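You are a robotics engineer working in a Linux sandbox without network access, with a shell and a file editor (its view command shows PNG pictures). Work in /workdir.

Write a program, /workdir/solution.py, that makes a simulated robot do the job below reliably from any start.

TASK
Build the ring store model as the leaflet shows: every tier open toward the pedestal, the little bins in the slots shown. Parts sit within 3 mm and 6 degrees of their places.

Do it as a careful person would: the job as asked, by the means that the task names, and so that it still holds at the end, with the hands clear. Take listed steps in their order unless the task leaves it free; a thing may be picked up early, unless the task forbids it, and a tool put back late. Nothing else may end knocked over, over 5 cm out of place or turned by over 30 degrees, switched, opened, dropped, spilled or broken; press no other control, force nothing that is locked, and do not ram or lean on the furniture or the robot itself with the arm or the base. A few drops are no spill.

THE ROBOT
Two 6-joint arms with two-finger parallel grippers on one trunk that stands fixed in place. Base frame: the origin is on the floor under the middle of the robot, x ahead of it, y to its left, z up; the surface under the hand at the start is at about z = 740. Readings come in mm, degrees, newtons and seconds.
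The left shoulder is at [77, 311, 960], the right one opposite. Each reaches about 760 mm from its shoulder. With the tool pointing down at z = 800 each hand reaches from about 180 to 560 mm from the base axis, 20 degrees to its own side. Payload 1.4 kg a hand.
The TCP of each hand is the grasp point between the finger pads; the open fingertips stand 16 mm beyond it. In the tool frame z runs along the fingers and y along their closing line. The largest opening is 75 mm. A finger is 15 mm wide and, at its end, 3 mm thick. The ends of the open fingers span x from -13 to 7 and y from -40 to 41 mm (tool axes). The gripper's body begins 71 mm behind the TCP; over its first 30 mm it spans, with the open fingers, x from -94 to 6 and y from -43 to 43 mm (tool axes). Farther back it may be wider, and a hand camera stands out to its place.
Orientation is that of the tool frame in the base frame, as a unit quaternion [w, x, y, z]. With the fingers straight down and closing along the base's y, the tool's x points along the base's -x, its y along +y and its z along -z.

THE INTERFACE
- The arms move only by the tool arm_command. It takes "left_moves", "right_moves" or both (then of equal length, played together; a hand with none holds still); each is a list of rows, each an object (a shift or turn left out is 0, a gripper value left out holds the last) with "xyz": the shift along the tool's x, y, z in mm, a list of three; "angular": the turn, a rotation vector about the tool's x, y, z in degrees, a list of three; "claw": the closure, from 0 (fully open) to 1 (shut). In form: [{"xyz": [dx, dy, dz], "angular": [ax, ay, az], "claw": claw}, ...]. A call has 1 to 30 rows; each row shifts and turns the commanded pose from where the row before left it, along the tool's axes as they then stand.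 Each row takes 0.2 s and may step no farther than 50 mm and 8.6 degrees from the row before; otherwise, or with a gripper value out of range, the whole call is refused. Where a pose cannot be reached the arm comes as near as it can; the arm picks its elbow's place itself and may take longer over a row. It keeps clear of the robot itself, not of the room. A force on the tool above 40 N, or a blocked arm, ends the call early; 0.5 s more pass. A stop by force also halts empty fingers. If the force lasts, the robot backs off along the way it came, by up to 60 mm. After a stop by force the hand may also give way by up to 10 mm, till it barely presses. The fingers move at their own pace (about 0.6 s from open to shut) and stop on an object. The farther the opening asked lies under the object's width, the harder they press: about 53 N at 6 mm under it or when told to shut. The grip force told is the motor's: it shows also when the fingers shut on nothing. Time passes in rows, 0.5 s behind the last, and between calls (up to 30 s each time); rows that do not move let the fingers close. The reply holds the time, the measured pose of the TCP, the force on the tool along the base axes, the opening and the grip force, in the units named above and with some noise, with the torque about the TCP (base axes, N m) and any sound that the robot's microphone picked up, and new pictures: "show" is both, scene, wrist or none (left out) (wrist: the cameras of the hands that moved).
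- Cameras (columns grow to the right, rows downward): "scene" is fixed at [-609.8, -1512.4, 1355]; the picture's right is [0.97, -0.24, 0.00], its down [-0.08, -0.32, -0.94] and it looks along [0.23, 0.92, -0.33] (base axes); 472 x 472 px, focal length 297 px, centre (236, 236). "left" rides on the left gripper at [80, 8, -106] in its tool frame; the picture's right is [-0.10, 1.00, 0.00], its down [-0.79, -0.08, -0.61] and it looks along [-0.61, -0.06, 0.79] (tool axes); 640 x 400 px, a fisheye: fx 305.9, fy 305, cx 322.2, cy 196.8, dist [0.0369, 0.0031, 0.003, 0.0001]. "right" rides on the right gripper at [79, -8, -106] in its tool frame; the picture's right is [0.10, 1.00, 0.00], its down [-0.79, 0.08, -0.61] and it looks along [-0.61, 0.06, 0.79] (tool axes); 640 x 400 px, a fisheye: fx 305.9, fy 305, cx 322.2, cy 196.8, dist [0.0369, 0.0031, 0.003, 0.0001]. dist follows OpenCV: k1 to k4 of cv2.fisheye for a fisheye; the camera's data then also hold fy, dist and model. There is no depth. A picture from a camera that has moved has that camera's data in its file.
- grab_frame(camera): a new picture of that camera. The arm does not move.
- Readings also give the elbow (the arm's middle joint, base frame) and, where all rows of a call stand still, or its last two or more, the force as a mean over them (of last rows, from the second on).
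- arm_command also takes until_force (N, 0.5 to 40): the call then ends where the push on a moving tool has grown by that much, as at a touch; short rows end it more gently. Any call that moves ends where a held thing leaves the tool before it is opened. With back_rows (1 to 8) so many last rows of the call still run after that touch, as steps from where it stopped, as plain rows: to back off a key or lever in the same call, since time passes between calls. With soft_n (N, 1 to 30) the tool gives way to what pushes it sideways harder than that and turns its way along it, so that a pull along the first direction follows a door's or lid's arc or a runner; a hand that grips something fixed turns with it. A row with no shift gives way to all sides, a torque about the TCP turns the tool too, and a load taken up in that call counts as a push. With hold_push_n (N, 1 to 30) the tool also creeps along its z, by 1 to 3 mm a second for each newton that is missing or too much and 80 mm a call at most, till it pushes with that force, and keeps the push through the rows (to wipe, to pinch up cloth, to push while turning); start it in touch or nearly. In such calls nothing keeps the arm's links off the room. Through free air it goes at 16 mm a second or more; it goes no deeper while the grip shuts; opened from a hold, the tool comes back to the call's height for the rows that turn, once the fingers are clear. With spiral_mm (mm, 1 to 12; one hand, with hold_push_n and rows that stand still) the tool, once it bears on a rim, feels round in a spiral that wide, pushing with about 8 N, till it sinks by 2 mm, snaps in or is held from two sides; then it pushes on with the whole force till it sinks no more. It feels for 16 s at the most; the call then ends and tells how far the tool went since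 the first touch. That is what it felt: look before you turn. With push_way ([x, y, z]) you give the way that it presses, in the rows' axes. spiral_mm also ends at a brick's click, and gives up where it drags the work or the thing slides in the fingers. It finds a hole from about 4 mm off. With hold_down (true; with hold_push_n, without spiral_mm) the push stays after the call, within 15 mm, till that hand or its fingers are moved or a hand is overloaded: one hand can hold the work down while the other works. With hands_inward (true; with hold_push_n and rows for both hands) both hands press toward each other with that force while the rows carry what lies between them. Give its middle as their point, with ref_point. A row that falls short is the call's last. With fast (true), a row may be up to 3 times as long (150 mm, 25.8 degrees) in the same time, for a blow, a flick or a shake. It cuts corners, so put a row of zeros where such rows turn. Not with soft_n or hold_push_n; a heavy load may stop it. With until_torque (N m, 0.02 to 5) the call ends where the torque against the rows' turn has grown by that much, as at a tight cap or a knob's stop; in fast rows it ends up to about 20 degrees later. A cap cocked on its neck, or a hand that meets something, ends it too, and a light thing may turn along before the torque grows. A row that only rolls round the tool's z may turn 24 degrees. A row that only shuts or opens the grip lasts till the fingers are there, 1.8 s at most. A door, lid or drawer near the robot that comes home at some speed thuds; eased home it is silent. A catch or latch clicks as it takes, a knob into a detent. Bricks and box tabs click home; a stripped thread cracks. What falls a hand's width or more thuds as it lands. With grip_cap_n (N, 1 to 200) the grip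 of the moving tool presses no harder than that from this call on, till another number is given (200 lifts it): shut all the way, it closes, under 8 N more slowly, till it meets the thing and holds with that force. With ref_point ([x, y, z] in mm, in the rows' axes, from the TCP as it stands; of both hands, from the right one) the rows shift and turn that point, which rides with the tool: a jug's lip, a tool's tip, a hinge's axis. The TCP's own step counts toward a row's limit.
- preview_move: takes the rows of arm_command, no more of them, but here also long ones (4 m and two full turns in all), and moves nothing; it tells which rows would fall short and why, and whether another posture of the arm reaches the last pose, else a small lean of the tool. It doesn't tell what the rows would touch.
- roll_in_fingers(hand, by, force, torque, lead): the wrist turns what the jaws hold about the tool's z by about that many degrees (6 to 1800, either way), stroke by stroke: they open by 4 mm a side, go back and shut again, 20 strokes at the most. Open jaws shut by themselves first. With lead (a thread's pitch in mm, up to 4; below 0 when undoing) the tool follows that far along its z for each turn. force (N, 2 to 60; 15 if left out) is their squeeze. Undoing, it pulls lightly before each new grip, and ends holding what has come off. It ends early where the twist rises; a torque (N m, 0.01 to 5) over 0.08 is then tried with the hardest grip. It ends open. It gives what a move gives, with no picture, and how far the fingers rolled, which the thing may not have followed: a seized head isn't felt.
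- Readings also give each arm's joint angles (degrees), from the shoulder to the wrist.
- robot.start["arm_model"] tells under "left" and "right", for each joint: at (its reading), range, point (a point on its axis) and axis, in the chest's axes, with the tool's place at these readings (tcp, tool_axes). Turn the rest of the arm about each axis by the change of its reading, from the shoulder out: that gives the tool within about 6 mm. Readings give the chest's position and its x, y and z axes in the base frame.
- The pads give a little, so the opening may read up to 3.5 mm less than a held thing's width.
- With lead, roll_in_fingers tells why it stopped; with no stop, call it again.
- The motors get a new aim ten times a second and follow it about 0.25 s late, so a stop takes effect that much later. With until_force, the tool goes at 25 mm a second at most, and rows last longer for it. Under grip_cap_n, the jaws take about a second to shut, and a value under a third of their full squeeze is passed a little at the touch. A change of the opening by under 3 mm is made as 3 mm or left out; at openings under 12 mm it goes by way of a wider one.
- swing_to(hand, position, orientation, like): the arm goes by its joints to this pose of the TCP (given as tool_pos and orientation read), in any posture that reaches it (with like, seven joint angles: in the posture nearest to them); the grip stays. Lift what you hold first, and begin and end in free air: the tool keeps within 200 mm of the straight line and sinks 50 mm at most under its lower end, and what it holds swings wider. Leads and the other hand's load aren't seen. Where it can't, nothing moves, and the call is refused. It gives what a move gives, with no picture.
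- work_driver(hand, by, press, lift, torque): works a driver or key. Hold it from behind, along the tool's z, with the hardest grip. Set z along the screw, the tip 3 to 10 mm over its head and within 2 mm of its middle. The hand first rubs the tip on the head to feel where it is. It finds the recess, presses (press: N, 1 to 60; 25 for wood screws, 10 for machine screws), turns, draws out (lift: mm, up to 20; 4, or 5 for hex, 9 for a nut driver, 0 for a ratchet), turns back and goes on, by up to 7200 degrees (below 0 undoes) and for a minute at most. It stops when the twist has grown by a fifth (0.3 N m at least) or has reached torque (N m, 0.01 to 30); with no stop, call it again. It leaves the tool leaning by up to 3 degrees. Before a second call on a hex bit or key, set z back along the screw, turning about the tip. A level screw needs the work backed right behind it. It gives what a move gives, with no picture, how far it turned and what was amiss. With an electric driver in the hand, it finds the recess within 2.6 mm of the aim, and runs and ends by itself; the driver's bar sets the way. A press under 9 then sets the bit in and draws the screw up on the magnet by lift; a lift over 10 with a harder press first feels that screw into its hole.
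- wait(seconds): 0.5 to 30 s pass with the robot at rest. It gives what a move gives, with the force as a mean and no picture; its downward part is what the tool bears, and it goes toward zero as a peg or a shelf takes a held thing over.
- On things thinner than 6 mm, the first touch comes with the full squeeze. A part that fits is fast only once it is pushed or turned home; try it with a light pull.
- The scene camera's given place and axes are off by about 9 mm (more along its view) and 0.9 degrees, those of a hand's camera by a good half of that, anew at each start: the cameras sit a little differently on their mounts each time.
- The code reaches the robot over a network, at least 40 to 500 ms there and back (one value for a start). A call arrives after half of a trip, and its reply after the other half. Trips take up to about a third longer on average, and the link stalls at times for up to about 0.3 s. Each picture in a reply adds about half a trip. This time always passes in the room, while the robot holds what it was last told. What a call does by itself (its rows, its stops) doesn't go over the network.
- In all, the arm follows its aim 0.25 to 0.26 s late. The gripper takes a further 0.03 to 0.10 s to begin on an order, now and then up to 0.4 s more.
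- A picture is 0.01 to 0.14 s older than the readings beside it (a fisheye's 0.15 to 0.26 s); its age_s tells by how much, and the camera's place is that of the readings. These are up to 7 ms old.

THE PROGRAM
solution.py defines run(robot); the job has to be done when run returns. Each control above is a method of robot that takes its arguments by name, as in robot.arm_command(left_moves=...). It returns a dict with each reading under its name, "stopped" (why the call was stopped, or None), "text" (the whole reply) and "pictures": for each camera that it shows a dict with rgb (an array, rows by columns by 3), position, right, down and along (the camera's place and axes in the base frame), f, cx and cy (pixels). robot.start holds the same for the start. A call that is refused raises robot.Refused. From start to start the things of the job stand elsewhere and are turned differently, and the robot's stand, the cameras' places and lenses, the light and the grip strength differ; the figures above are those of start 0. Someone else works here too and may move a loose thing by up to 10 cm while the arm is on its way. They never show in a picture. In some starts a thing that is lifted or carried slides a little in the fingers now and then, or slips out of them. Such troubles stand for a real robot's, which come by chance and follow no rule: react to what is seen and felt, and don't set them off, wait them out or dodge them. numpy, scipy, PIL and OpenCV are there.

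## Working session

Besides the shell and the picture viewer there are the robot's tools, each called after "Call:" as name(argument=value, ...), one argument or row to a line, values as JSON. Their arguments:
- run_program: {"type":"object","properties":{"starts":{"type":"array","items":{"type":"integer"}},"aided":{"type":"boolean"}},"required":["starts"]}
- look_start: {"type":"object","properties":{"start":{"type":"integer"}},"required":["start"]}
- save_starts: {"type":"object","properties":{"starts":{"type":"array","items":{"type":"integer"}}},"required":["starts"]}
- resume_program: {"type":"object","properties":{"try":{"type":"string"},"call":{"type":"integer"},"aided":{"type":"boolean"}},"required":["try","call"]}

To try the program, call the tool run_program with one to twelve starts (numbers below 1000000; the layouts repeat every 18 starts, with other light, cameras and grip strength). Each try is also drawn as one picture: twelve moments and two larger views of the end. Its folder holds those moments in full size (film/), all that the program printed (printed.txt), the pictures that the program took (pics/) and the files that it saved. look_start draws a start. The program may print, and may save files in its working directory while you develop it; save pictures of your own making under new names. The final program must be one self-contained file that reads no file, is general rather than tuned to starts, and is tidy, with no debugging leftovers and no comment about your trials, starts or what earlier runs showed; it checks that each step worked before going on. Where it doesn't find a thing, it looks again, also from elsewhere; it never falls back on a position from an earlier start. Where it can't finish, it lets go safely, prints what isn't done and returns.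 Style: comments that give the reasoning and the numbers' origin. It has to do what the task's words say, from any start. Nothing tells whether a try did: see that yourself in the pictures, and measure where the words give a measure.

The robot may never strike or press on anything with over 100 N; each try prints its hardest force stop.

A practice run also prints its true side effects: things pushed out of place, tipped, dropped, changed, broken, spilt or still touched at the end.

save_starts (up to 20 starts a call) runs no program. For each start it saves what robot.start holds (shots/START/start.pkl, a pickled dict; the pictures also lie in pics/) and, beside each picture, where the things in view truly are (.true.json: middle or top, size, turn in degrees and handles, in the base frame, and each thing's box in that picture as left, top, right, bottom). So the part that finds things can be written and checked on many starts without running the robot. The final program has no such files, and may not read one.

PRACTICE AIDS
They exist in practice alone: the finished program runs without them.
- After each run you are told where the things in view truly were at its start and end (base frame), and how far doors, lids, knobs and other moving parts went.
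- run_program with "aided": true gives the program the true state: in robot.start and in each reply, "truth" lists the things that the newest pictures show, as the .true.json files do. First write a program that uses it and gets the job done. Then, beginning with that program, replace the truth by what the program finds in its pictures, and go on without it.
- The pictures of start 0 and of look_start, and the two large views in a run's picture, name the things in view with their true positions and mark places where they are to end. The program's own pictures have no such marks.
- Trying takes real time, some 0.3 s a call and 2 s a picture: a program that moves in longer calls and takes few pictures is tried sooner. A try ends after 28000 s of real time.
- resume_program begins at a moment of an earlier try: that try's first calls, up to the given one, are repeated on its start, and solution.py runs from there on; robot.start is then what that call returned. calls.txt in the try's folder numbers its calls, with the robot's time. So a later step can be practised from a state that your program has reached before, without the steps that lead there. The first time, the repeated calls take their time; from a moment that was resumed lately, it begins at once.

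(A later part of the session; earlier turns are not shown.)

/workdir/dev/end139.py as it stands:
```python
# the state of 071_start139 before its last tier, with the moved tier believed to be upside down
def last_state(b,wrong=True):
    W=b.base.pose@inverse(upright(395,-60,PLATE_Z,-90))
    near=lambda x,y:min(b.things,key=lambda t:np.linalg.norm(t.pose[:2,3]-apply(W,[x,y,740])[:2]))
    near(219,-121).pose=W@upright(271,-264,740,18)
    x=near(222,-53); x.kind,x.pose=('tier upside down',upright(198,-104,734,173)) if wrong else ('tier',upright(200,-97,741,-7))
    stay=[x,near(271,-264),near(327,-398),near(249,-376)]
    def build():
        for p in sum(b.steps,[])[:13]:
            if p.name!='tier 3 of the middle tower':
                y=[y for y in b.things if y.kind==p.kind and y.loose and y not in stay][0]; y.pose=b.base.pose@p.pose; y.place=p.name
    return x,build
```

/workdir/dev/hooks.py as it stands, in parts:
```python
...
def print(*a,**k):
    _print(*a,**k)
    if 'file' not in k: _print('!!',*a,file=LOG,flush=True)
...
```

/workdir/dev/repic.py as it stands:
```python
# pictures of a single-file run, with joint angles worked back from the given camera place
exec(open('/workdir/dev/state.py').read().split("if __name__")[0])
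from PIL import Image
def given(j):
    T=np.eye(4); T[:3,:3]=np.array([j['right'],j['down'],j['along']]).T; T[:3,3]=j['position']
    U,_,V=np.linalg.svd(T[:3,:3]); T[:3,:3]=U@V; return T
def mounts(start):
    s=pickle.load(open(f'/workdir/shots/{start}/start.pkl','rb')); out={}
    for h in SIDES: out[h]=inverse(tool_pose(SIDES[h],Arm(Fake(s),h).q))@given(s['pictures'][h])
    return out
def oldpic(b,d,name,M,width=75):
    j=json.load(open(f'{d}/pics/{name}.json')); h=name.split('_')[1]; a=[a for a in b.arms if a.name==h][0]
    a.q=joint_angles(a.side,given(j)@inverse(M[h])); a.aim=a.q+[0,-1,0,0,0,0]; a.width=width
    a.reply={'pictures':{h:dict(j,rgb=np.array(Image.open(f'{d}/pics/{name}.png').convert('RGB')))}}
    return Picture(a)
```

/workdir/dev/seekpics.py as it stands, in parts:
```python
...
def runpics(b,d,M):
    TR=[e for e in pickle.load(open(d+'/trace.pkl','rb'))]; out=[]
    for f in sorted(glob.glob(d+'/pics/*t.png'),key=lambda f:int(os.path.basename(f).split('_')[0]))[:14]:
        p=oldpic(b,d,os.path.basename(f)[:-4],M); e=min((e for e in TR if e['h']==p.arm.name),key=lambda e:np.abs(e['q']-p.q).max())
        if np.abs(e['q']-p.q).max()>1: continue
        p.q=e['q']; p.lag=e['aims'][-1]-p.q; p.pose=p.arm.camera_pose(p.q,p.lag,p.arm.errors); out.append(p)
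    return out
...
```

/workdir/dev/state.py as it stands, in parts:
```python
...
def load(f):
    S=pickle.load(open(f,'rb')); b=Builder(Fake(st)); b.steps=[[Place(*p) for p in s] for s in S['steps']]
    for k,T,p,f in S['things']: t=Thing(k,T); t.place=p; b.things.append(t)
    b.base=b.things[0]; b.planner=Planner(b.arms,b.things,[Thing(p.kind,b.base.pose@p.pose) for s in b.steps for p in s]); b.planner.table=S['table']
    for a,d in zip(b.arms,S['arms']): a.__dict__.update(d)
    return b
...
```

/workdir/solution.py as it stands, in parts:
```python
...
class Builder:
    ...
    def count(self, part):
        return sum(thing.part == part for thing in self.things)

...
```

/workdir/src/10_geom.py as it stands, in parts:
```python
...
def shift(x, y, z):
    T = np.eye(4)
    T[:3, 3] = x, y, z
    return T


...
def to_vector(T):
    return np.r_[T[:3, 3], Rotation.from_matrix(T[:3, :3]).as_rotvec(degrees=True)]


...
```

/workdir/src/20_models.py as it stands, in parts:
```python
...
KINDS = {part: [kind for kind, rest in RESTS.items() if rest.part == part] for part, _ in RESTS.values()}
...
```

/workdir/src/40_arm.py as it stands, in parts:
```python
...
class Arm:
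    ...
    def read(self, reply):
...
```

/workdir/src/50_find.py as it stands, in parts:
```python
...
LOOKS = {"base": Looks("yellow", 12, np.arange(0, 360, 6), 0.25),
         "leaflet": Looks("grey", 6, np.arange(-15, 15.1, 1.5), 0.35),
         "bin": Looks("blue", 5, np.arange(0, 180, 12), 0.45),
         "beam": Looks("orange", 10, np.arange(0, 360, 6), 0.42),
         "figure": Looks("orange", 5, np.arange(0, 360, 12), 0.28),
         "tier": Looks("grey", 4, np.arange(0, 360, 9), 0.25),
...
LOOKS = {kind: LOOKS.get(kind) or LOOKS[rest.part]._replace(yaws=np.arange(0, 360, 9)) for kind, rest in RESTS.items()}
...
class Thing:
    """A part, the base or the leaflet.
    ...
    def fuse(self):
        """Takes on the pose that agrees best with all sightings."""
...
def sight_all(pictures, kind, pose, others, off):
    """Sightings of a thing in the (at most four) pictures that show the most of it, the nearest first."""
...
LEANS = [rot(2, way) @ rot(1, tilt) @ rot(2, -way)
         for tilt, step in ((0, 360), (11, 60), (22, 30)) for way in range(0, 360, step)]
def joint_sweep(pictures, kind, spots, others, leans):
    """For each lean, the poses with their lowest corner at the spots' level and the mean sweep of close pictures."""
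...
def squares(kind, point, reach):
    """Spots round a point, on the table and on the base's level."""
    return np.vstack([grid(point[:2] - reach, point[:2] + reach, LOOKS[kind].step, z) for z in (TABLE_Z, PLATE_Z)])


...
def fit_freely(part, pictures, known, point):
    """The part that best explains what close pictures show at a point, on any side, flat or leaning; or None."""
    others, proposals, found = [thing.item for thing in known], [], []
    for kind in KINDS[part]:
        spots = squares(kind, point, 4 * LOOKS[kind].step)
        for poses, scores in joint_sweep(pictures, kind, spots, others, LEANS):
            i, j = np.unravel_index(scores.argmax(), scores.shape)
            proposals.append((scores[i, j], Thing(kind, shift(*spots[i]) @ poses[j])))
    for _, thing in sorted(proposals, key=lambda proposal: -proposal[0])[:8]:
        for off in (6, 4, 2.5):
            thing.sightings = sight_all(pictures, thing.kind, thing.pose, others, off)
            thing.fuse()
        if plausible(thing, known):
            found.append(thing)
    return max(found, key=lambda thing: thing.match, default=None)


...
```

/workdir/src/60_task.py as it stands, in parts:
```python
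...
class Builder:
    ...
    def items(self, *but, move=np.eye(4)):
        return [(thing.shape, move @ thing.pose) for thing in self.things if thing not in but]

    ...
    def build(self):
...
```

```bash
cd /workdir && cat > /tmp/ff.py <<'EOF'
__name__='x'
exec(open('/workdir/dev/seekpics.py').read())
import time
M=mounts(139); b=load('/workdir/dev/s139.pkl'); x,build=last_state(b); build(); b.things.remove(x)
P=runpics(b,'/workdir/runs/075_start139',M); others=b.items()
print(KINDS['tier'],len(P))
for sel in (slice(0,4),slice(4,8),slice(8,12)):
  pics=P[sel]
  if not pics: continue
  props=[]
  for kind in KINDS['tier']:
    spots=squares(kind,np.array([202,-104,740.]),4*LOOKS[kind].step)
    for n,(poses,scores) in enumerate(joint_sweep(pics,kind,spots,others,LEANS)):
        i,j=np.unravel_index(scores.argmax(),scores.shape); props.append((scores[i,j],n,Thing(kind,shift(*spots[i])@poses[j])))
  props.sort(key=lambda p:-p[0])
  for r,(s,n,t) in enumerate(props):
    if r<8 or n==0:
        for off in (6,4,2.5):
            t.sightings=sight_all(pics,t.kind,t.pose,others,off); t.fuse()
        print(r,n,round(s,3),t.kind,to_vector(t.pose).round().tolist(),round(t.match,3))
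  print()
EOF
time python /tmp/ff.py
```

```text
['tier', 'tier on its left', 'tier on its right', 'tier on its front', 'tier on its back', 'tier upside down'] 14
0 6 0.163 tier upside down [199.0, -104.0, 730.0, 6.0, -4.0, 172.0] 0.34
1 2 0.158 tier upside down [192.0, -109.0, 735.0, 7.0, 9.0, 173.0] 0.399
2 0 0.152 tier upside down [197.0, -103.0, 738.0, 1.0, -3.0, 173.0] 0.37
3 3 0.146 tier upside down [201.0, -110.0, 734.0, -7.0, 12.0, 172.0] 0.376
4 1 0.146 tier upside down [193.0, -104.0, 732.0, 19.0, -4.0, 173.0] 0.343
5 6 0.142 tier [199.0, -94.0, 742.0, 8.0, 2.0, -6.0] 0.336
6 10 0.139 tier upside down [198.0, -113.0, 735.0, -2.0, 23.0, 172.0] 0.408
7 4 0.139 tier upside down [204.0, -103.0, 739.0, -16.0, -2.0, 172.0] 0.347
18 0 0.124 tier [199.0, -97.0, 742.0, -0.0, 0.0, -7.0] 0.454
58 0 0.079 tier on its left [204.0, -100.0, 739.0, 2.0, 0.0, 86.0] 0.184
74 0 0.075 tier on its back [204.0, -101.0, 750.0, 0.0, 2.0, 84.0] 0.137
83 0 0.068 tier on its front [192.0, -106.0, 757.0, -5.0, -1.0, 84.0] 0.121
104 0 0.057 tier on its right [202.0, -93.0, 742.0, 6.0, 1.0, 174.0] 0.148

0 0 0.173 tier [201.0, -98.0, 740.0, 0.0, 0.0, -7.0] 0.444
1 0 0.153 tier on its back [199.0, -96.0, 736.0, 1.0, -5.0, 166.0] 0.229
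2 0 0.141 tier upside down [199.0, -103.0, 737.0, 0.0, -1.0, 173.0] 0.28
3 1 0.138 tier [199.0, -97.0, 738.0, 1.0, 10.0, -7.0] 0.319
4 3 0.13 tier [203.0, -99.0, 740.0, -7.0, -5.0, -3.0] 0.257
5 5 0.122 tier on its back [206.0, -91.0, 742.0, -8.0, -19.0, 171.0] 0.205
6 6 0.121 tier on its back [201.0, -94.0, 739.0, 2.0, -11.0, 170.0] 0.231
7 6 0.118 tier [203.0, -90.0, 745.0, 9.0, 7.0, -14.0] 0.23
44 0 0.085 tier on its left [196.0, -103.0, 747.0, 1.0, -1.0, -8.0] 0.148
79 0 0.074 tier on its right [194.0, -92.0, 757.0, 1.0, -2.0, 174.0] 0.135
96 0 0.066 tier on its front [183.0, -101.0, 756.0, -7.0, -5.0, -14.0] 0.085

0 0 0.156 tier upside down [199.0, -102.0, 737.0, 1.0, -0.0, 173.0] 0.408
1 17 0.152 tier upside down [201.0, -100.0, 737.0, 17.0, -19.0, 173.0] 0.284
2 18 0.142 tier upside down [196.0, -103.0, 753.0, 25.0, -8.0, 172.0] 0.272
3 6 0.139 tier upside down [193.0, -101.0, 736.0, 13.0, -4.0, 172.0] 0.328
4 0 0.137 tier [200.0, -96.0, 742.0, 0.0, 0.0, -7.0] 0.426
5 2 0.137 tier [200.0, -98.0, 742.0, -7.0, 1.0, -7.0] 0.373
6 10 0.136 tier upside down [211.0, -118.0, 744.0, 3.0, -35.0, -176.0] 0.206
7 16 0.135 tier upside down [209.0, -96.0, 745.0, 3.0, -28.0, 172.0] 0.235
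72 0 0.067 tier on its back [202.0, -97.0, 748.0, 4.0, 2.0, -95.0] 0.127
77 0 0.063 tier on its front [199.0, -96.0, 744.0, -2.0, 7.0, -98.0] 0.124
83 0 0.06 tier on its right [203.0, -90.0, 735.0, -1.0, -2.0, 172.0] 0.141
93 0 0.056 tier on its left [210.0, -99.0, 743.0, 1.0, -4.0, 85.0] 0.167

real	0m16.520s
user	0m16.268s
sys	0m0.112s
```

```bash
cd /workdir && python - <<'EOF'
p='src/50_find.py'; s=open(p).read()
old="""    for _, thing in sorted(proposals, key=lambda proposal: -proposal[0])[:8]:
        for off in (6, 4, 2.5):"""
new="""    # The first proposal is upright and level, as a part stands that has only been pushed; it is always tried.
    for _, thing in proposals[:1] + sorted(proposals[1:], key=lambda proposal: -proposal[0])[:8]:
        for off in (6, 4, 2.5):"""
assert s.count(old)==1
open(p,'w').write(s.replace(old,new))
EOF
cp solution.py /tmp/solution_D.py; cat src/[1-9]*.py > solution.py; cp solution.py /tmp/solution_E.py
python - <<'EOF'
import importlib.util
sp=importlib.util.spec_from_file_location('s','/workdir/solution.py'); m=importlib.util.module_from_spec(sp); sp.loader.exec_module(m)
print({k:v[0] for k,v in m.KINDS.items()}, m.LEANS[0])
EOF
python -m pyflakes solution.py 2>/dev/null; awk 'length>120' solution.py | wc -l
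```

```text
{'leaflet': 'leaflet', 'base': 'base', 'tier': 'tier', 'bin': 'bin', 'beam': 'beam', 'sign': 'sign', 'pedestal': 'pedestal', 'figure': 'figure'} [[1. 0. 0. 0.]
 [0. 1. 0. 0.]
 [0. 0. 1. 0.]
 [0. 0. 0. 1.]]
0
```

Call:
run_program(
  starts=[140,141,142,143,144,145],
)

```text
start 140: the program ran to its end; ended at 1555 s after 484 calls; force stops 0; side effects: none; picture: runs/076_start140/film.png
truly, at the start (base frame, mm): model base middle [423.0, 3.0, 751.0], turned -97.0 degrees; rack tier middle [230.0, 236.0, 762.0], turned -10.0 degrees; rack tier middle [241.0, 322.0, 762.0], turned -76.0 degrees; rack tier middle [415.0, 515.0, 762.0], turned -87.0 degrees; model bin middle [415.0, -216.0, 755.0], turned -77.0 degrees; model bin middle [233.0, -213.0, 755.0], turned -87.0 degrees; rack tier middle [225.0, 451.0, 762.0], turned -1.0 degrees; rack tier middle [355.0, 232.0, 762.0], turned -92.0 degrees; rack tier middle [309.0, 479.0, 762.0], turned -9.0 degrees; model bin middle [422.0, -330.0, 755.0], turned -67.0 degrees; model bin middle [340.0, -336.0, 755.0], turned 169.0 degrees; rack tier middle [235.0, 50.0, 762.0], turned -126.0 degrees; rack tier middle [450.0, 227.0, 762.0], turned -110.0 degrees; rack tier middle [462.0, 339.0, 762.0], turned -70.0 degrees; model bin middle [551.0, -217.0, 755.0], turned -98.0 degrees; model bin middle [339.0, -234.0, 755.0], turned 141.0 degrees
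truly, at the end (base frame, mm): model base middle [423.0, 3.0, 751.0], turned -97.0 degrees; rack tier middle [457.0, -82.0, 854.0], turned -132.0 degrees; rack tier middle [476.0, 79.0, 854.0], turned -61.0 degrees; rack tier middle [476.0, 78.0, 776.0], turned -61.0 degrees; model bin middle [489.0, -5.0, 811.0], turned -96.0 degrees; model bin middle [474.0, 76.0, 850.0], turned -62.0 degrees; rack tier middle [492.0, -5.0, 854.0], turned -97.0 degrees; rack tier middle [492.0, -5.0, 776.0], turned -96.0 degrees; rack tier middle [476.0, 79.0, 815.0], turned -61.0 degrees; model bin middle [488.0, -4.0, 850.0], turned -96.0 degrees; model bin middle [455.0, -80.0, 811.0], turned 48.0 degrees; rack tier middle [457.0, -83.0, 815.0], turned -132.0 degrees; rack tier middle [492.0, -5.0, 815.0], turned -97.0 degrees; rack tier middle [457.0, -82.0, 776.0], turned -132.0 degrees; model bin middle [472.0, 76.0, 772.0], turned -61.0 degrees; model bin middle [454.0, -79.0, 772.0], turned 48.0 degrees
Setback: the fingers did not get hold of the bin.
Setback: a bin is not where it was.
The ring store is built.

start 141: the program ran to its end; ended at 1727 s after 534 calls; force stops 0; side effects: none; picture: runs/076_start141/film.png
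truly, at the start (base frame, mm): model base middle [445.0, 40.0, 751.0], turned -90.0 degrees; rack tier middle [295.0, 260.0, 762.0], turned -82.0 degrees; rack tier middle [268.0, 343.0, 762.0], turned -92.0 degrees; rack tier middle [329.0, 428.0, 762.0], turned 2.0 degrees; model bin middle [277.0, 11.0, 755.0], turned -48.0 degrees; model bin middle [391.0, -408.0, 755.0], turned -133.0 degrees; rack tier middle [417.0, 259.0, 762.0], turned 95.0 degrees; rack tier middle [312.0, 548.0, 762.0], turned 98.0 degrees; rack tier middle [369.0, 346.0, 762.0], turned 12.0 degrees; model bin middle [269.0, -104.0, 755.0], turned -57.0 degrees; model bin middle [425.0, -509.0, 755.0], turned -65.0 degrees; rack tier middle [422.0, 479.0, 762.0], turned -31.0 degrees; rack tier middle [473.0, 343.0, 762.0], turned -87.0 degrees; rack tier middle [604.0, 529.0, 762.0], turned -141.0 degrees; model bin middle [396.0, -286.0, 755.0], turned -76.0 degrees; model bin middle [507.0, -205.0, 755.0], turned 10.0 degrees
truly, at the end (base frame, mm): model base middle [445.0, 40.0, 751.0], turned -90.0 degrees; rack tier middle [489.0, -41.0, 815.0], turned -125.0 degrees; rack tier middle [488.0, 120.0, 854.0], turned -55.0 degrees; rack tier middle [488.0, -41.0, 776.0], turned -125.0 degrees; model bin middle [484.0, 119.0, 772.0], turned 125.0 degrees; model bin middle [486.0, -40.0, 811.0], turned -125.0 degrees; rack tier middle [514.0, 39.0, 854.0], turned -90.0 degrees; rack tier middle [514.0, 40.0, 815.0], turned -90.0 degrees; rack tier middle [488.0, 121.0, 815.0], turned -55.0 degrees; model bin middle [511.0, 38.0, 811.0], turned 90.0 degrees; model bin middle [486.0, -39.0, 772.0], turned -125.0 degrees; rack tier middle [488.0, 121.0, 776.0], turned -55.0 degrees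; rack tier middle [514.0, 40.0, 776.0], turned -90.0 degrees; rack tier middle [489.0, -42.0, 854.0], turned -125.0 degrees; model bin middle [485.0, 119.0, 850.0], turned -55.0 degrees; model bin middle [485.0, -39.0, 850.0], turned -123.0 degrees
Setback: a bin is not where it was.
The ring store is built.

start 142: the program ran to its end; ended at 1445 s after 472 calls; force stops 0; side effects: none; picture: runs/076_start142/film.png
truly, at the start (base frame, mm): model base middle [437.0, -95.0, 751.0], turned -89.0 degrees; rack tier middle [250.0, 6.0, 762.0], turned 12.0 degrees; rack tier middle [315.0, 133.0, 762.0], turned -142.0 degrees; rack tier middle [221.0, 257.0, 762.0], turned -122.0 degrees; model bin middle [358.0, -558.0, 755.0], turned 21.0 degrees; model bin middle [355.0, -476.0, 755.0], turned 44.0 degrees; rack tier middle [247.0, -171.0, 762.0], turned 94.0 degrees; rack tier middle [329.0, 328.0, 762.0], turned -93.0 degrees; rack tier middle [451.0, 189.0, 762.0], turned 49.0 degrees; model bin middle [272.0, -310.0, 755.0], turned 54.0 degrees; model bin middle [228.0, -569.0, 755.0], turned 143.0 degrees; rack tier middle [444.0, 104.0, 762.0], turned -92.0 degrees; rack tier middle [219.0, 115.0, 762.0], turned 55.0 degrees; rack tier middle [463.0, 299.0, 762.0], turned -169.0 degrees; model bin middle [480.0, -383.0, 755.0], turned -156.0 degrees; model bin middle [377.0, -381.0, 755.0], turned 123.0 degrees
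truly, at the end (base frame, mm): model base middle [437.0, -95.0, 751.0], turned -89.0 degrees; rack tier middle [482.0, -175.0, 815.0], turned -124.0 degrees; rack tier middle [482.0, -175.0, 776.0], turned -124.0 degrees; rack tier middle [506.0, -93.0, 854.0], turned -88.0 degrees; model bin middle [479.0, -173.0, 811.0], turned 56.0 degrees; model bin middle [474.0, -15.0, 772.0], turned 126.0 degrees; rack tier middle [482.0, -175.0, 854.0], turned -124.0 degrees; rack tier middle [506.0, -93.0, 815.0], turned -88.0 degrees; rack tier middle [478.0, -13.0, 776.0], turned -54.0 degrees; model bin middle [503.0, -93.0, 850.0], turned 91.0 degrees; model bin middle [479.0, -174.0, 850.0], turned -124.0 degrees; rack tier middle [506.0, -94.0, 776.0], turned -89.0 degrees; rack tier middle [478.0, -12.0, 854.0], turned -54.0 degrees; rack tier middle [478.0, -13.0, 815.0], turned -54.0 degrees; model bin middle [480.0, -173.0, 772.0], turned -125.0 degrees; model bin middle [503.0, -93.0, 811.0], turned 92.0 degrees
The ring store is built.

start 143: the program ran to its end; ended at 2112 s after 612 calls; force stops 0; side effects: none; picture: runs/076_start143/film.png
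truly, at the start (base frame, mm): model base middle [383.0, 40.0, 751.0], turned 2.0 degrees; rack tier middle [288.0, 213.0, 762.0], turned 115.0 degrees; rack tier middle [292.0, 361.0, 762.0], turned 54.0 degrees; rack tier middle [280.0, 473.0, 762.0], turned 88.0 degrees; model bin middle [366.0, -237.0, 755.0], turned -154.0 degrees; model bin middle [340.0, -449.0, 755.0], turned -136.0 degrees; rack tier middle [481.0, 216.0, 762.0], turned -90.0 degrees; rack tier middle [380.0, 299.0, 762.0], turned -82.0 degrees; rack tier middle [442.0, 420.0, 762.0], turned -84.0 degrees; model bin middle [650.0, -343.0, 755.0], turned 173.0 degrees; model bin middle [421.0, -423.0, 755.0], turned -79.0 degrees; rack tier middle [471.0, 305.0, 762.0], turned -111.0 degrees; rack tier middle [364.0, 530.0, 762.0], turned -164.0 degrees; rack tier middle [633.0, 456.0, 762.0], turned 124.0 degrees; model bin middle [310.0, -307.0, 755.0], turned 87.0 degrees; model bin middle [586.0, -145.0, 755.0], turned 9.0 degrees
truly, at the end (base frame, mm): model base middle [383.0, 39.0, 751.0], turned 2.0 degrees; rack tier middle [300.0, 80.0, 815.0], turned 38.0 degrees; rack tier middle [381.0, 108.0, 776.0], turned 2.0 degrees; rack tier middle [381.0, 108.0, 815.0], turned 2.0 degrees; model bin middle [302.0, 77.0, 772.0], turned 37.0 degrees; model bin middle [460.0, 83.0, 811.0], turned -32.0 degrees; rack tier middle [381.0, 108.0, 854.0], turned 3.0 degrees; model bin middle [382.0, 106.0, 850.0], turned -178.0 degrees; model bin middle [380.0, 105.0, 811.0], turned 2.0 degrees; rack tier middle [463.0, 86.0, 854.0], turned -33.0 degrees; rack tier middle [300.0, 80.0, 776.0], turned 37.0 degrees; rack tier middle [300.0, 79.0, 854.0], turned 38.0 degrees; model bin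 middle [303.0, 77.0, 850.0], turned 37.0 degrees; model bin middle [462.0, 84.0, 850.0], turned 148.0 degrees; curved tie beam middle [381.0, 109.0, 880.0], turned 3.0 degrees; model pedestal middle [386.0, -33.0, 782.0], turned -151.0 degrees
Setback: a tier is not where it was.
Setback: the left arm fell short: stopped in row 9 (left hand): the held thing left the tool; the commanded pose is now the measured one.
Setback: the tier has slipped out of the fingers.
The ring store is built.

start 144: the program ran to its end; ended at 2330 s after 694 calls; force stops 0; side effects: none; picture: runs/076_start144/film.png
truly, at the start (base frame, mm): model base middle [478.0, 46.0, 751.0], turned -88.0 degrees; rack tier middle [290.0, 257.0, 762.0], turned -37.0 degrees; rack tier middle [384.0, 250.0, 762.0], turned 79.0 degrees; rack tier middle [295.0, 474.0, 762.0], turned 49.0 degrees; model bin middle [372.0, -393.0, 755.0], turned 97.0 degrees; model bin middle [334.0, -502.0, 755.0], turned 62.0 degrees; rack tier middle [294.0, 128.0, 762.0], turned -18.0 degrees; rack tier middle [465.0, 392.0, 762.0], turned -52.0 degrees; rack tier middle [331.0, 359.0, 762.0], turned 65.0 degrees; model bin middle [296.0, -402.0, 755.0], turned 144.0 degrees; model bin middle [420.0, -152.0, 755.0], turned -94.0 degrees; rack tier middle [482.0, 266.0, 762.0], turned 157.0 degrees; rack tier middle [683.0, 404.0, 762.0], turned 115.0 degrees; rack tier middle [414.0, 516.0, 762.0], turned 163.0 degrees; model bin middle [310.0, -110.0, 755.0], turned 70.0 degrees; model bin middle [513.0, -181.0, 755.0], turned -66.0 degrees
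truly, at the end (base frame, mm): model base middle [478.0, 46.0, 751.0], turned -88.0 degrees; rack tier middle [519.0, 128.0, 776.0], turned -53.0 degrees; rack tier middle [548.0, 48.0, 815.0], turned -88.0 degrees; rack tier middle [519.0, 128.0, 815.0], turned -53.0 degrees; model bin middle [523.0, -30.0, 772.0], turned 59.0 degrees; model bin middle [523.0, -33.0, 850.0], turned 57.0 degrees; rack tier middle [526.0, -33.0, 776.0], turned -122.0 degrees; rack tier middle [526.0, -33.0, 815.0], turned -122.0 degrees; model bin middle [515.0, 126.0, 850.0], turned 128.0 degrees; model bin middle [545.0, 48.0, 811.0], turned -87.0 degrees; rack tier middle [519.0, 128.0, 854.0], turned -52.0 degrees; rack tier middle [548.0, 48.0, 854.0], turned -87.0 degrees; rack tier middle [526.0, -33.0, 854.0], turned -122.0 degrees; model bin middle [516.0, 126.0, 772.0], turned 128.0 degrees; model bin middle [543.0, 47.0, 850.0], turned -88.0 degrees; model bin middle [523.0, -31.0, 811.0], turned 59.0 degrees
Setback: a tier is not where it was.
Setback: the left arm fell short: stopped in row 6 (left hand): the held thing left the tool; the commanded pose is now the measured one.
Setback: the tier has slipped out of the fingers.
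Setback: the model does not show where it was.
The ring store is built.

start 145: the program ran to its end; ended at 2102 s after 639 calls; force stops 0; side effects: none; picture: runs/076_start145/film.png
truly, at the start (base frame, mm): model base middle [495.0, -10.0, 751.0], turned -90.0 degrees; rack tier middle [337.0, 191.0, 762.0], turned 126.0 degrees; rack tier middle [328.0, 293.0, 762.0], turned -73.0 degrees; rack tier middle [381.0, 390.0, 762.0], turned 175.0 degrees; model bin middle [342.0, -428.0, 755.0], turned -167.0 degrees; model bin middle [677.0, -359.0, 755.0], turned 154.0 degrees; rack tier middle [430.0, 229.0, 762.0], turned -109.0 degrees; rack tier middle [711.0, 269.0, 762.0], turned 176.0 degrees; rack tier middle [469.0, 470.0, 762.0], turned -178.0 degrees; model bin middle [395.0, -265.0, 755.0], turned 47.0 degrees; model bin middle [378.0, -361.0, 755.0], turned -99.0 degrees; rack tier middle [526.0, 237.0, 762.0], turned 23.0 degrees; rack tier middle [648.0, 455.0, 762.0], turned -17.0 degrees; rack tier middle [485.0, 350.0, 762.0], turned -82.0 degrees; model bin middle [463.0, -343.0, 755.0], turned -20.0 degrees; model bin middle [322.0, 47.0, 755.0], turned 160.0 degrees
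truly, at the end (base frame, mm): model base middle [495.0, -10.0, 751.0], turned -90.0 degrees; rack tier middle [538.0, -91.0, 815.0], turned -125.0 degrees; rack tier middle [538.0, -91.0, 776.0], turned -125.0 degrees; rack tier middle [564.0, -10.0, 815.0], turned -90.0 degrees; model bin middle [534.0, 69.0, 772.0], turned -53.0 degrees; model bin middle [536.0, 69.0, 850.0], turned 126.0 degrees; rack tier middle [538.0, 71.0, 776.0], turned -55.0 degrees; rack tier middle [564.0, -11.0, 854.0], turned -90.0 degrees; rack tier middle [538.0, 70.0, 854.0], turned -55.0 degrees; model bin middle [536.0, -89.0, 850.0], turned 55.0 degrees; model bin middle [535.0, -88.0, 811.0], turned -125.0 degrees; rack tier middle [538.0, 70.0, 815.0], turned -55.0 degrees; rack tier middle [538.0, -91.0, 854.0], turned -125.0 degrees; rack tier middle [564.0, -10.0, 776.0], turned -90.0 degrees; model bin middle [560.0, -9.0, 811.0], turned -89.0 degrees; model bin middle [535.0, -88.0, 772.0], turned 55.0 degrees
Setback: the fingers did not get hold of the bin.
Setback: a bin is not where it was.
The ring store is built.
```

```bash
cd /workdir && cat dev/truthchk.py && cat dev/lastpics.py && ls runs/076_start140
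```

```text
# input: per run "base x y yaw; t x y z yaw; b x y z yaw ..."
import numpy as np,sys
exec(open('/workdir/dev/dev.py').read())
from scipy.optimize import least_squares
allb=[]
for line in sys.stdin:
    if not line.strip(): continue
    name,rest=line.split(':'); it=[x.split() for x in rest.split(';')]
    B=np.array(it[0],float); T=np.array([x[1:] for x in it[1:] if x[0]=='t'],float); N=np.array([x[1:] for x in it[1:] if x[0]=='b'],float)
    def places(x,y): return [upright(x[0],x[1],0,x[2])@tower_place(t,0)@shift(0,y,0) for t in range(3)]
    def off(P,p): 
        G=min(P,key=lambda G:np.linalg.norm(G[:2,3]-p[:2])); return apply(inverse(G),[p[0],p[1],0])[:2]
    x=least_squares(lambda x:np.r_[np.ravel([off(places(x,-5.9),p) for p in T]),2*(x[:2]-B[:2]),2*(x[2]-B[2])],B).x
    to=np.array([off(places(x,-5.9),p) for p in T]); bo=np.array([off(places(x,-9.7),p) for p in N]); allb+=list(bo)
    print(name,'tiers max',np.linalg.norm(to,axis=1).max().round(1),'bins',bo.round(1).tolist())
allb=np.array(allb); print('mean',allb.mean(0).round(2),'sd',allb.std(0).round(2),'max',np.linalg.norm(allb,axis=1).max().round(1))
import sys,glob,cv2,numpy as np
ims=[]
for d in sorted(glob.glob(f'/workdir/runs/{sys.argv[1]}_*')):
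    f=sorted(glob.glob(d+'/pics/*t.png'))[-1]; im=cv2.imread(f); im=np.clip(im*(130/im.mean())**.7,0,255).astype(np.uint8)[::-1,::-1].copy()
    cv2.putText(im,d.split('_')[-1],(10,25),0,.8,(0,255,255),2); ims.append(im)
while len(ims)%2: ims.append(0*ims[0])
cv2.imwrite('/workdir/pics/a.png',np.vstack([np.hstack(ims[i:i+2]) for i in range(0,len(ims),2)]))
calls.txt
film
film.png
pics
printed.txt
solution.py
```

```bash
cd /workdir && python dev/truthchk.py <<'EOF'
140: 423 3 -97; t 457 -82 854 -132; t 476 79 854 -61; t 476 78 776 -61; b 489 -5 811 -96; b 474 76 850 -62; t 492 -5 854 -97; t 492 -5 776 -96; t 476 79 815 -61; b 488 -4 850 -96; b 455 -80 811 48; t 457 -83 815 -132; t 492 -5 815 -97; t 457 -82 776 -132; b 472 76 772 -61; b 454 -79 772 48
141: 445 40 -90; t 489 -41 815 -125; t 488 120 854 -55; t 488 -41 776 -125; b 484 119 772 125; b 486 -40 811 -125; t 514 39 854 -90; t 514 40 815 -90; t 488 121 815 -55; b 511 38 811 90; b 486 -39 772 -125; t 488 121 776 -55; t 514 40 776 -90; t 489 -42 854 -125; b 485 119 850 -55; b 485 -39 850 -123
142: 437 -95 -89; t 482 -175 815 -124; t 482 -175 776 -124; t 506 -93 854 -88; b 479 -173 811 56; b 474 -15 772 126; t 482 -175 854 -124; t 506 -93 815 -88; t 478 -13 776 -54; b 503 -93 850 91; b 479 -174 850 -124; t 506 -94 776 -89; t 478 -12 854 -54; t 478 -13 815 -54; b 480 -173 772 -125; b 503 -93 811 92
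143: 383 39 2; t 300 80 815 38; t 381 108 776 2; t 381 108 815 2; b 302 77 772 37; b 460 83 811 -32; t 381 108 854 3; b 382 106 850 -178; b 380 105 811 2; t 463 86 854 -33; t 300 80 776 37; t 300 79 854 38; b 303 77 850 37; b 462 84 850 148
144: 478 46 -88; t 519 128 776 -53; t 548 48 815 -88; t 519 128 815 -53; b 523 -30 772 59; b 523 -33 850 57; t 526 -33 776 -122; t 526 -33 815 -122; b 515 126 850 128; b 545 48 811 -87; t 519 128 854 -52; t 548 48 854 -87; t 526 -33 854 -122; b 516 126 772 128; b 543 47 850 -88; b 523 -31 811 59
145: 495 -10 -90; t 538 -91 815 -125; t 538 -91 776 -125; t 564 -10 815 -90; b 534 69 772 -53; b 536 69 850 126; t 538 71 776 -55; t 564 -11 854 -90; t 538 70 854 -55; b 536 -89 850 55; b 535 -88 811 -125; t 538 70 815 -55; t 538 -91 854 -125; t 564 -10 776 -90; b 560 -9 811 -89; b 535 -88 772 55
EOF
python dev/lastpics.py 076
```

```text
140 tiers max 0.6 bins [[0.4, 1.0], [1.2, 0.9], [-0.5, -0.1], [-0.5, 0.8], [0.3, -0.9], [-0.6, -0.7]]
141 tiers max 0.9 bins [[-1.0, -0.7], [0.5, 1.0], [1.8, 0.8], [-0.3, 0.4], [-0.5, 0.1], [0.3, -0.4]]
142 tiers max 1.0 bins [[0.2, 0.1], [-1.0, -1.0], [-0.4, 1.0], [1.0, 0.7], [-0.3, 0.9], [-0.4, 1.0]]
143 tiers max 0.9 bins [[-0.5, 0.7], [-0.7, 0.4], [1.3, 1.6], [-0.7, 0.7], [0.3, 0.1], [0.5, 2.3]]
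144 tiers max 0.7 bins [[-1.6, -0.1], [1.0, 1.5], [-0.5, -0.8], [0.4, 1.1], [0.1, -0.0], [1.3, -1.0], [-0.7, 0.4]]
145 tiers max 0.8 bins [[-1.1, -0.8], [0.1, 0.8], [-0.5, 0.7], [-0.8, -0.7], [-1.3, -0.0], [-0.8, -0.7]]
mean [-0.1   0.29] sd [0.79 0.81] max 2.4
```

View /workdir/pics/a.png

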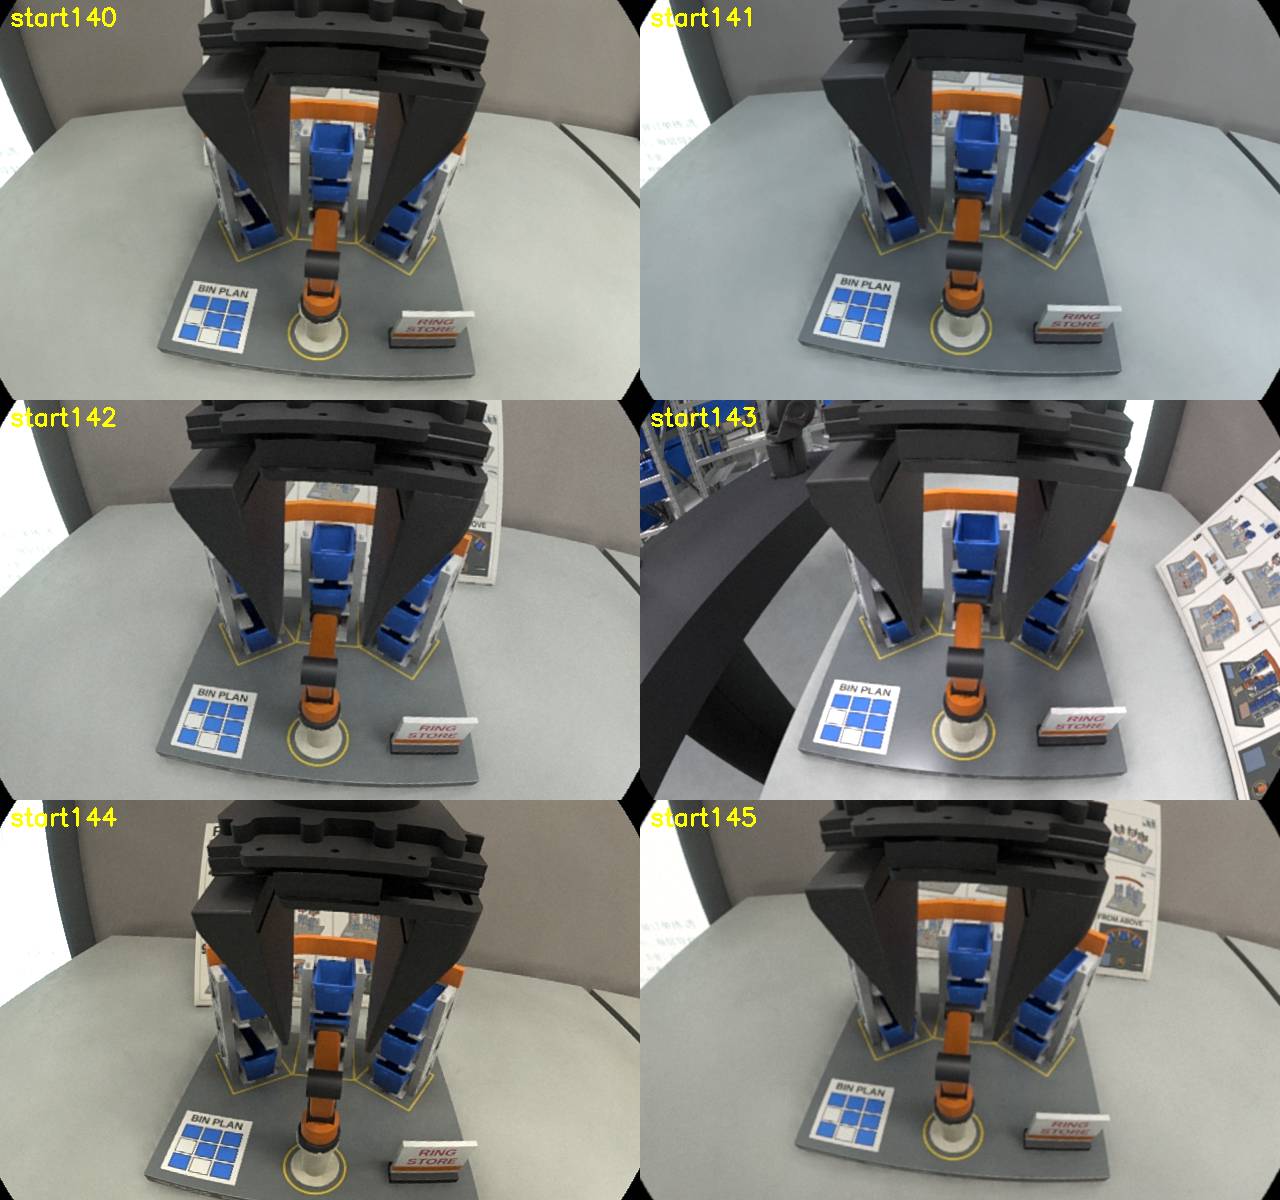

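Call:
run_program(
  starts=[146,147,148,149,150,151],
)

```text
start 146: the program ran to its end; ended at 1758 s after 548 calls; force stops 0; side effects: none; picture: runs/077_start146/film.png
truly, at the start (base frame, mm): model base middle [417.0, -162.0, 751.0], turned -179.0 degrees; rack tier middle [228.0, -253.0, 762.0], turned 0.0 degrees; rack tier middle [293.0, 33.0, 762.0], turned -84.0 degrees; rack tier middle [280.0, 345.0, 762.0], turned -128.0 degrees; model bin middle [233.0, -382.0, 755.0], turned 29.0 degrees; model bin middle [510.0, -329.0, 755.0], turned -142.0 degrees; rack tier middle [500.0, 43.0, 762.0], turned -151.0 degrees; rack tier middle [315.0, 151.0, 762.0], turned -102.0 degrees; rack tier middle [304.0, 240.0, 762.0], turned 8.0 degrees; model bin middle [380.0, -632.0, 755.0], turned -157.0 degrees; model bin middle [275.0, -628.0, 755.0], turned -80.0 degrees; rack tier middle [385.0, 19.0, 762.0], turned 15.0 degrees; rack tier middle [434.0, 143.0, 762.0], turned -96.0 degrees; rack tier middle [449.0, 255.0, 762.0], turned 68.0 degrees; model bin middle [512.0, -511.0, 755.0], turned -73.0 degrees; model bin middle [466.0, -604.0, 755.0], turned -128.0 degrees
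truly, at the end (base frame, mm): model base middle [417.0, -162.0, 751.0], turned -179.0 degrees; rack tier middle [499.0, -204.0, 776.0], turned -144.0 degrees; rack tier middle [418.0, -230.0, 776.0], turned -179.0 degrees; rack tier middle [337.0, -206.0, 854.0], turned 146.0 degrees; model bin middle [417.0, -226.0, 850.0], turned 0.0 degrees; model bin middle [497.0, -202.0, 772.0], turned -145.0 degrees; rack tier middle [418.0, -230.0, 815.0], turned -179.0 degrees; rack tier middle [337.0, -206.0, 776.0], turned 146.0 degrees; rack tier middle [499.0, -204.0, 854.0], turned -145.0 degrees; model bin middle [339.0, -202.0, 811.0], turned -35.0 degrees; model bin middle [339.0, -202.0, 772.0], turned -35.0 degrees; rack tier middle [499.0, -204.0, 815.0], turned -144.0 degrees; rack tier middle [337.0, -206.0, 815.0], turned 146.0 degrees; rack tier middle [418.0, -230.0, 854.0], turned -179.0 degrees; model bin middle [418.0, -226.0, 811.0], turned -1.0 degrees; model bin middle [339.0, -202.0, 850.0], turned -35.0 degrees
Setback: the fingers did not get hold of the tier.
Setback: a tier is not where it was.
The ring store is built.

start 147: the program ran to its end; ended at 1837 s after 603 calls; force stops 0; side effects: none; picture: runs/077_start147/film.png
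truly, at the start (base frame, mm): model base middle [445.0, -10.0, 751.0], turned -90.0 degrees; rack tier middle [274.0, 192.0, 762.0], turned -3.0 degrees; rack tier middle [277.0, 62.0, 762.0], turned -81.0 degrees; rack tier middle [289.0, 434.0, 762.0], turned 105.0 degrees; model bin middle [275.0, -49.0, 755.0], turned 60.0 degrees; model bin middle [598.0, -246.0, 755.0], turned -18.0 degrees; rack tier middle [305.0, 305.0, 762.0], turned 178.0 degrees; rack tier middle [365.0, 198.0, 762.0], turned 144.0 degrees; rack tier middle [372.0, 408.0, 762.0], turned -5.0 degrees; model bin middle [295.0, -346.0, 755.0], turned 83.0 degrees; model bin middle [441.0, -361.0, 755.0], turned 70.0 degrees; rack tier middle [685.0, 313.0, 762.0], turned 143.0 degrees; rack tier middle [467.0, 280.0, 762.0], turned 65.0 degrees; rack tier middle [471.0, 432.0, 762.0], turned 53.0 degrees; model bin middle [366.0, -230.0, 755.0], turned 61.0 degrees; model bin middle [595.0, -163.0, 755.0], turned -166.0 degrees
truly, at the end (base frame, mm): model base middle [445.0, -10.0, 751.0], turned -90.0 degrees; rack tier middle [488.0, -91.0, 776.0], turned -125.0 degrees; rack tier middle [488.0, -91.0, 815.0], turned -125.0 degrees; rack tier middle [514.0, -10.0, 854.0], turned -90.0 degrees; model bin middle [487.0, -88.0, 811.0], turned -125.0 degrees; model bin middle [511.0, -8.0, 811.0], turned -89.0 degrees; rack tier middle [488.0, 71.0, 776.0], turned -55.0 degrees; rack tier middle [488.0, 71.0, 815.0], turned -55.0 degrees; rack tier middle [514.0, -10.0, 776.0], turned -90.0 degrees; model bin middle [484.0, -89.0, 850.0], turned -126.0 degrees; model bin middle [485.0, -88.0, 772.0], turned 55.0 degrees; rack tier middle [488.0, -91.0, 854.0], turned -125.0 degrees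; rack tier middle [514.0, -10.0, 815.0], turned -90.0 degrees; rack tier middle [488.0, 71.0, 854.0], turned -55.0 degrees; model bin middle [486.0, 70.0, 850.0], turned 125.0 degrees; model bin middle [509.0, -11.0, 850.0], turned -90.0 degrees
Setback: a tier is not where it was.
Setback: the left arm fell short: stopped in row 8 (left hand): the held thing left the tool; the commanded pose is now the measured one.
Setback: the tier has slipped out of the fingers.
The ring store is built.

start 148: the program ran to its end; ended at 1412 s after 453 calls; force stops 0; side effects: none; picture: runs/077_start148/film.png
truly, at the start (base frame, mm): model base middle [441.0, -156.0, 751.0], turned -94.0 degrees; rack tier middle [231.0, -78.0, 762.0], turned 35.0 degrees; rack tier middle [242.0, 159.0, 762.0], turned -133.0 degrees; rack tier middle [228.0, 55.0, 762.0], turned 129.0 degrees; model bin middle [190.0, -680.0, 755.0], turned 5.0 degrees; model bin middle [285.0, -473.0, 755.0], turned 140.0 degrees; rack tier middle [362.0, 54.0, 762.0], turned -80.0 degrees; rack tier middle [247.0, 267.0, 762.0], turned 53.0 degrees; rack tier middle [344.0, 264.0, 762.0], turned 103.0 degrees; model bin middle [253.0, -565.0, 755.0], turned 130.0 degrees; model bin middle [371.0, -539.0, 755.0], turned -22.0 degrees; rack tier middle [348.0, 170.0, 762.0], turned -147.0 degrees; rack tier middle [429.0, 137.0, 762.0], turned -87.0 degrees; rack tier middle [656.0, 127.0, 762.0], turned -47.0 degrees; model bin middle [386.0, -368.0, 755.0], turned -46.0 degrees; model bin middle [463.0, -397.0, 755.0], turned 93.0 degrees
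truly, at the end (base frame, mm): model base middle [441.0, -156.0, 751.0], turned -94.0 degrees; rack tier middle [478.0, -240.0, 815.0], turned -129.0 degrees; rack tier middle [478.0, -240.0, 776.0], turned -129.0 degrees; rack tier middle [490.0, -78.0, 815.0], turned -59.0 degrees; model bin middle [476.0, -237.0, 850.0], turned 50.0 degrees; model bin middle [476.0, -238.0, 772.0], turned 51.0 degrees; rack tier middle [490.0, -78.0, 776.0], turned -59.0 degrees; rack tier middle [478.0, -239.0, 854.0], turned -129.0 degrees; rack tier middle [509.0, -161.0, 854.0], turned -94.0 degrees; model bin middle [506.0, -160.0, 850.0], turned -94.0 degrees; model bin middle [507.0, -160.0, 811.0], turned 86.0 degrees; rack tier middle [509.0, -161.0, 815.0], turned -94.0 degrees; rack tier middle [510.0, -161.0, 776.0], turned -94.0 degrees; rack tier middle [490.0, -78.0, 854.0], turned -59.0 degrees; model bin middle [486.0, -80.0, 772.0], turned -59.0 degrees; model bin middle [475.0, -238.0, 811.0], turned 50.0 degrees
Setback: a bin is not where it was.
The ring store is built.

start 149: the program ran to its end; ended at 1662 s after 485 calls; force stops 0; side effects: none; picture: runs/077_start149/film.png
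truly, at the start (base frame, mm): model base middle [404.0, -174.0, 751.0], turned -89.0 degrees; rack tier middle [226.0, -79.0, 762.0], turned -83.0 degrees; rack tier middle [237.0, 39.0, 762.0], turned 128.0 degrees; rack tier middle [230.0, 217.0, 762.0], turned -102.0 degrees; model bin middle [234.0, -166.0, 755.0], turned -79.0 degrees; model bin middle [267.0, -397.0, 755.0], turned -17.0 degrees; rack tier middle [417.0, 42.0, 762.0], turned 84.0 degrees; rack tier middle [329.0, 70.0, 762.0], turned -84.0 degrees; rack tier middle [342.0, 175.0, 762.0], turned 115.0 degrees; model bin middle [277.0, -514.0, 755.0], turned -102.0 degrees; model bin middle [565.0, -553.0, 755.0], turned -134.0 degrees; rack tier middle [351.0, 276.0, 762.0], turned -128.0 degrees; rack tier middle [433.0, 169.0, 762.0], turned -75.0 degrees; rack tier middle [578.0, 296.0, 762.0], turned 21.0 degrees; model bin middle [393.0, -463.0, 755.0], turned 32.0 degrees; model bin middle [439.0, -357.0, 755.0], turned -75.0 degrees
truly, at the end (base frame, mm): model base middle [404.0, -174.0, 751.0], turned -89.0 degrees; rack tier middle [449.0, -254.0, 776.0], turned -124.0 degrees; rack tier middle [449.0, -254.0, 854.0], turned -124.0 degrees; rack tier middle [449.0, -254.0, 815.0], turned -124.0 degrees; model bin middle [469.0, -172.0, 850.0], turned -90.0 degrees; model bin middle [447.0, -251.0, 772.0], turned 56.0 degrees; rack tier middle [473.0, -172.0, 776.0], turned -89.0 degrees; rack tier middle [446.0, -91.0, 776.0], turned -54.0 degrees; rack tier middle [472.0, -171.0, 854.0], turned -89.0 degrees; model bin middle [446.0, -252.0, 850.0], turned -125.0 degrees; model bin middle [470.0, -171.0, 811.0], turned -89.0 degrees; rack tier middle [473.0, -172.0, 815.0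], turned -89.0 degrees; rack tier middle [446.0, -91.0, 815.0], turned -54.0 degrees; rack tier middle [446.0, -91.0, 854.0], turned -54.0 degrees; model bin middle [443.0, -92.0, 772.0], turned 127.0 degrees; model bin middle [443.0, -93.0, 850.0], turned -55.0 degrees
Setback: the fingers did not get hold of the bin.
Setback: a bin is not where it was.
The ring store is built.

start 150: the program ran to its end; ended at 1796 s after 574 calls; force stops 0; side effects: none; picture: runs/077_start150/film.png
truly, at the start (base frame, mm): model base middle [473.0, -31.0, 751.0], turned -77.0 degrees; rack tier middle [288.0, -72.0, 762.0], turned 90.0 degrees; rack tier middle [277.0, 126.0, 762.0], turned -136.0 degrees; rack tier middle [290.0, 251.0, 762.0], turned -140.0 degrees; model bin middle [278.0, -175.0, 755.0], turned -120.0 degrees; model bin middle [382.0, -253.0, 755.0], turned -1.0 degrees; rack tier middle [382.0, 191.0, 762.0], turned -95.0 degrees; rack tier middle [487.0, 208.0, 762.0], turned -57.0 degrees; rack tier middle [366.0, 380.0, 762.0], turned -176.0 degrees; model bin middle [302.0, -375.0, 755.0], turned -77.0 degrees; model bin middle [508.0, -410.0, 755.0], turned 118.0 degrees; rack tier middle [423.0, 513.0, 762.0], turned -107.0 degrees; rack tier middle [700.0, 281.0, 762.0], turned -114.0 degrees; rack tier middle [489.0, 359.0, 762.0], turned 145.0 degrees; model bin middle [369.0, -447.0, 755.0], turned 81.0 degrees; model bin middle [630.0, -329.0, 755.0], turned 160.0 degrees
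truly, at the end (base frame, mm): model base middle [473.0, -31.0, 751.0], turned -77.0 degrees; rack tier middle [497.0, 58.0, 854.0], turned -42.0 degrees; rack tier middle [540.0, -15.0, 815.0], turned -77.0 degrees; rack tier middle [533.0, -99.0, 854.0], turned -112.0 degrees; model bin middle [494.0, 57.0, 850.0], turned 138.0 degrees; model bin middle [495.0, 56.0, 772.0], turned -42.0 degrees; rack tier middle [497.0, 58.0, 776.0], turned -42.0 degrees; rack tier middle [534.0, -100.0, 776.0], turned -112.0 degrees; rack tier middle [497.0, 58.0, 815.0], turned -42.0 degrees; model bin middle [531.0, -97.0, 850.0], turned -112.0 degrees; model bin middle [531.0, -98.0, 772.0], turned 67.0 degrees; rack tier middle [540.0, -15.0, 776.0], turned -77.0 degrees; rack tier middle [533.0, -100.0, 815.0], turned -112.0 degrees; rack tier middle [540.0, -15.0, 854.0], turned -77.0 degrees; model bin middle [530.0, -98.0, 811.0], turned 68.0 degrees; model bin middle [536.0, -16.0, 850.0], turned 103.0 degrees
Setback: a tier is not where it was.
Setback: the left arm fell short: stopped in row 4 (left hand): the held thing left the tool; the commanded pose is now the measured one.
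Setback: the beam has slipped out of the fingers.
The ring store is built.

start 151: the program ran to its end; ended at 1619 s after 525 calls; force stops 0; side effects: none; picture: runs/077_start151/film.png
truly, at the start (base frame, mm): model base middle [395.0, -10.0, 751.0], turned -90.0 degrees; rack tier middle [224.0, 210.0, 762.0], turned -11.0 degrees; rack tier middle [326.0, 386.0, 762.0], turned -170.0 degrees; rack tier middle [225.0, 357.0, 762.0], turned -85.0 degrees; model bin middle [572.0, -305.0, 755.0], turned 162.0 degrees; model bin middle [294.0, -347.0, 755.0], turned 143.0 degrees; rack tier middle [324.0, 205.0, 762.0], turned -18.0 degrees; rack tier middle [229.0, 52.0, 762.0], turned -12.0 degrees; rack tier middle [314.0, 531.0, 762.0], turned -139.0 degrees; model bin middle [231.0, -49.0, 755.0], turned -64.0 degrees; model bin middle [377.0, -531.0, 755.0], turned -140.0 degrees; rack tier middle [438.0, 278.0, 762.0], turned 0.0 degrees; rack tier middle [511.0, 469.0, 762.0], turned -70.0 degrees; rack tier middle [419.0, 407.0, 762.0], turned 142.0 degrees; model bin middle [298.0, -425.0, 755.0], turned 88.0 degrees; model bin middle [221.0, -218.0, 755.0], turned -77.0 degrees
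truly, at the end (base frame, mm): model base middle [395.0, -10.0, 751.0], turned -90.0 degrees; rack tier middle [438.0, -92.0, 854.0], turned -125.0 degrees; rack tier middle [464.0, -10.0, 815.0], turned -90.0 degrees; rack tier middle [463.0, -11.0, 854.0], turned -90.0 degrees; model bin middle [461.0, -10.0, 811.0], turned 90.0 degrees; model bin middle [434.0, -89.0, 772.0], turned 55.0 degrees; rack tier middle [438.0, 71.0, 815.0], turned -55.0 degrees; rack tier middle [438.0, -91.0, 815.0], turned -125.0 degrees; rack tier middle [438.0, -91.0, 776.0], turned -125.0 degrees; model bin middle [460.0, -11.0, 850.0], turned 89.0 degrees; model bin middle [434.0, 69.0, 772.0], turned -55.0 degrees; rack tier middle [438.0, 71.0, 776.0], turned -55.0 degrees; rack tier middle [464.0, -10.0, 776.0], turned -90.0 degrees; rack tier middle [438.0, 70.0, 854.0], turned -55.0 degrees; model bin middle [434.0, -90.0, 850.0], turned 55.0 degrees; model bin middle [435.0, 67.0, 850.0], turned -56.0 degrees
Setback: a tier is not where it was.
The ring store is built.
```

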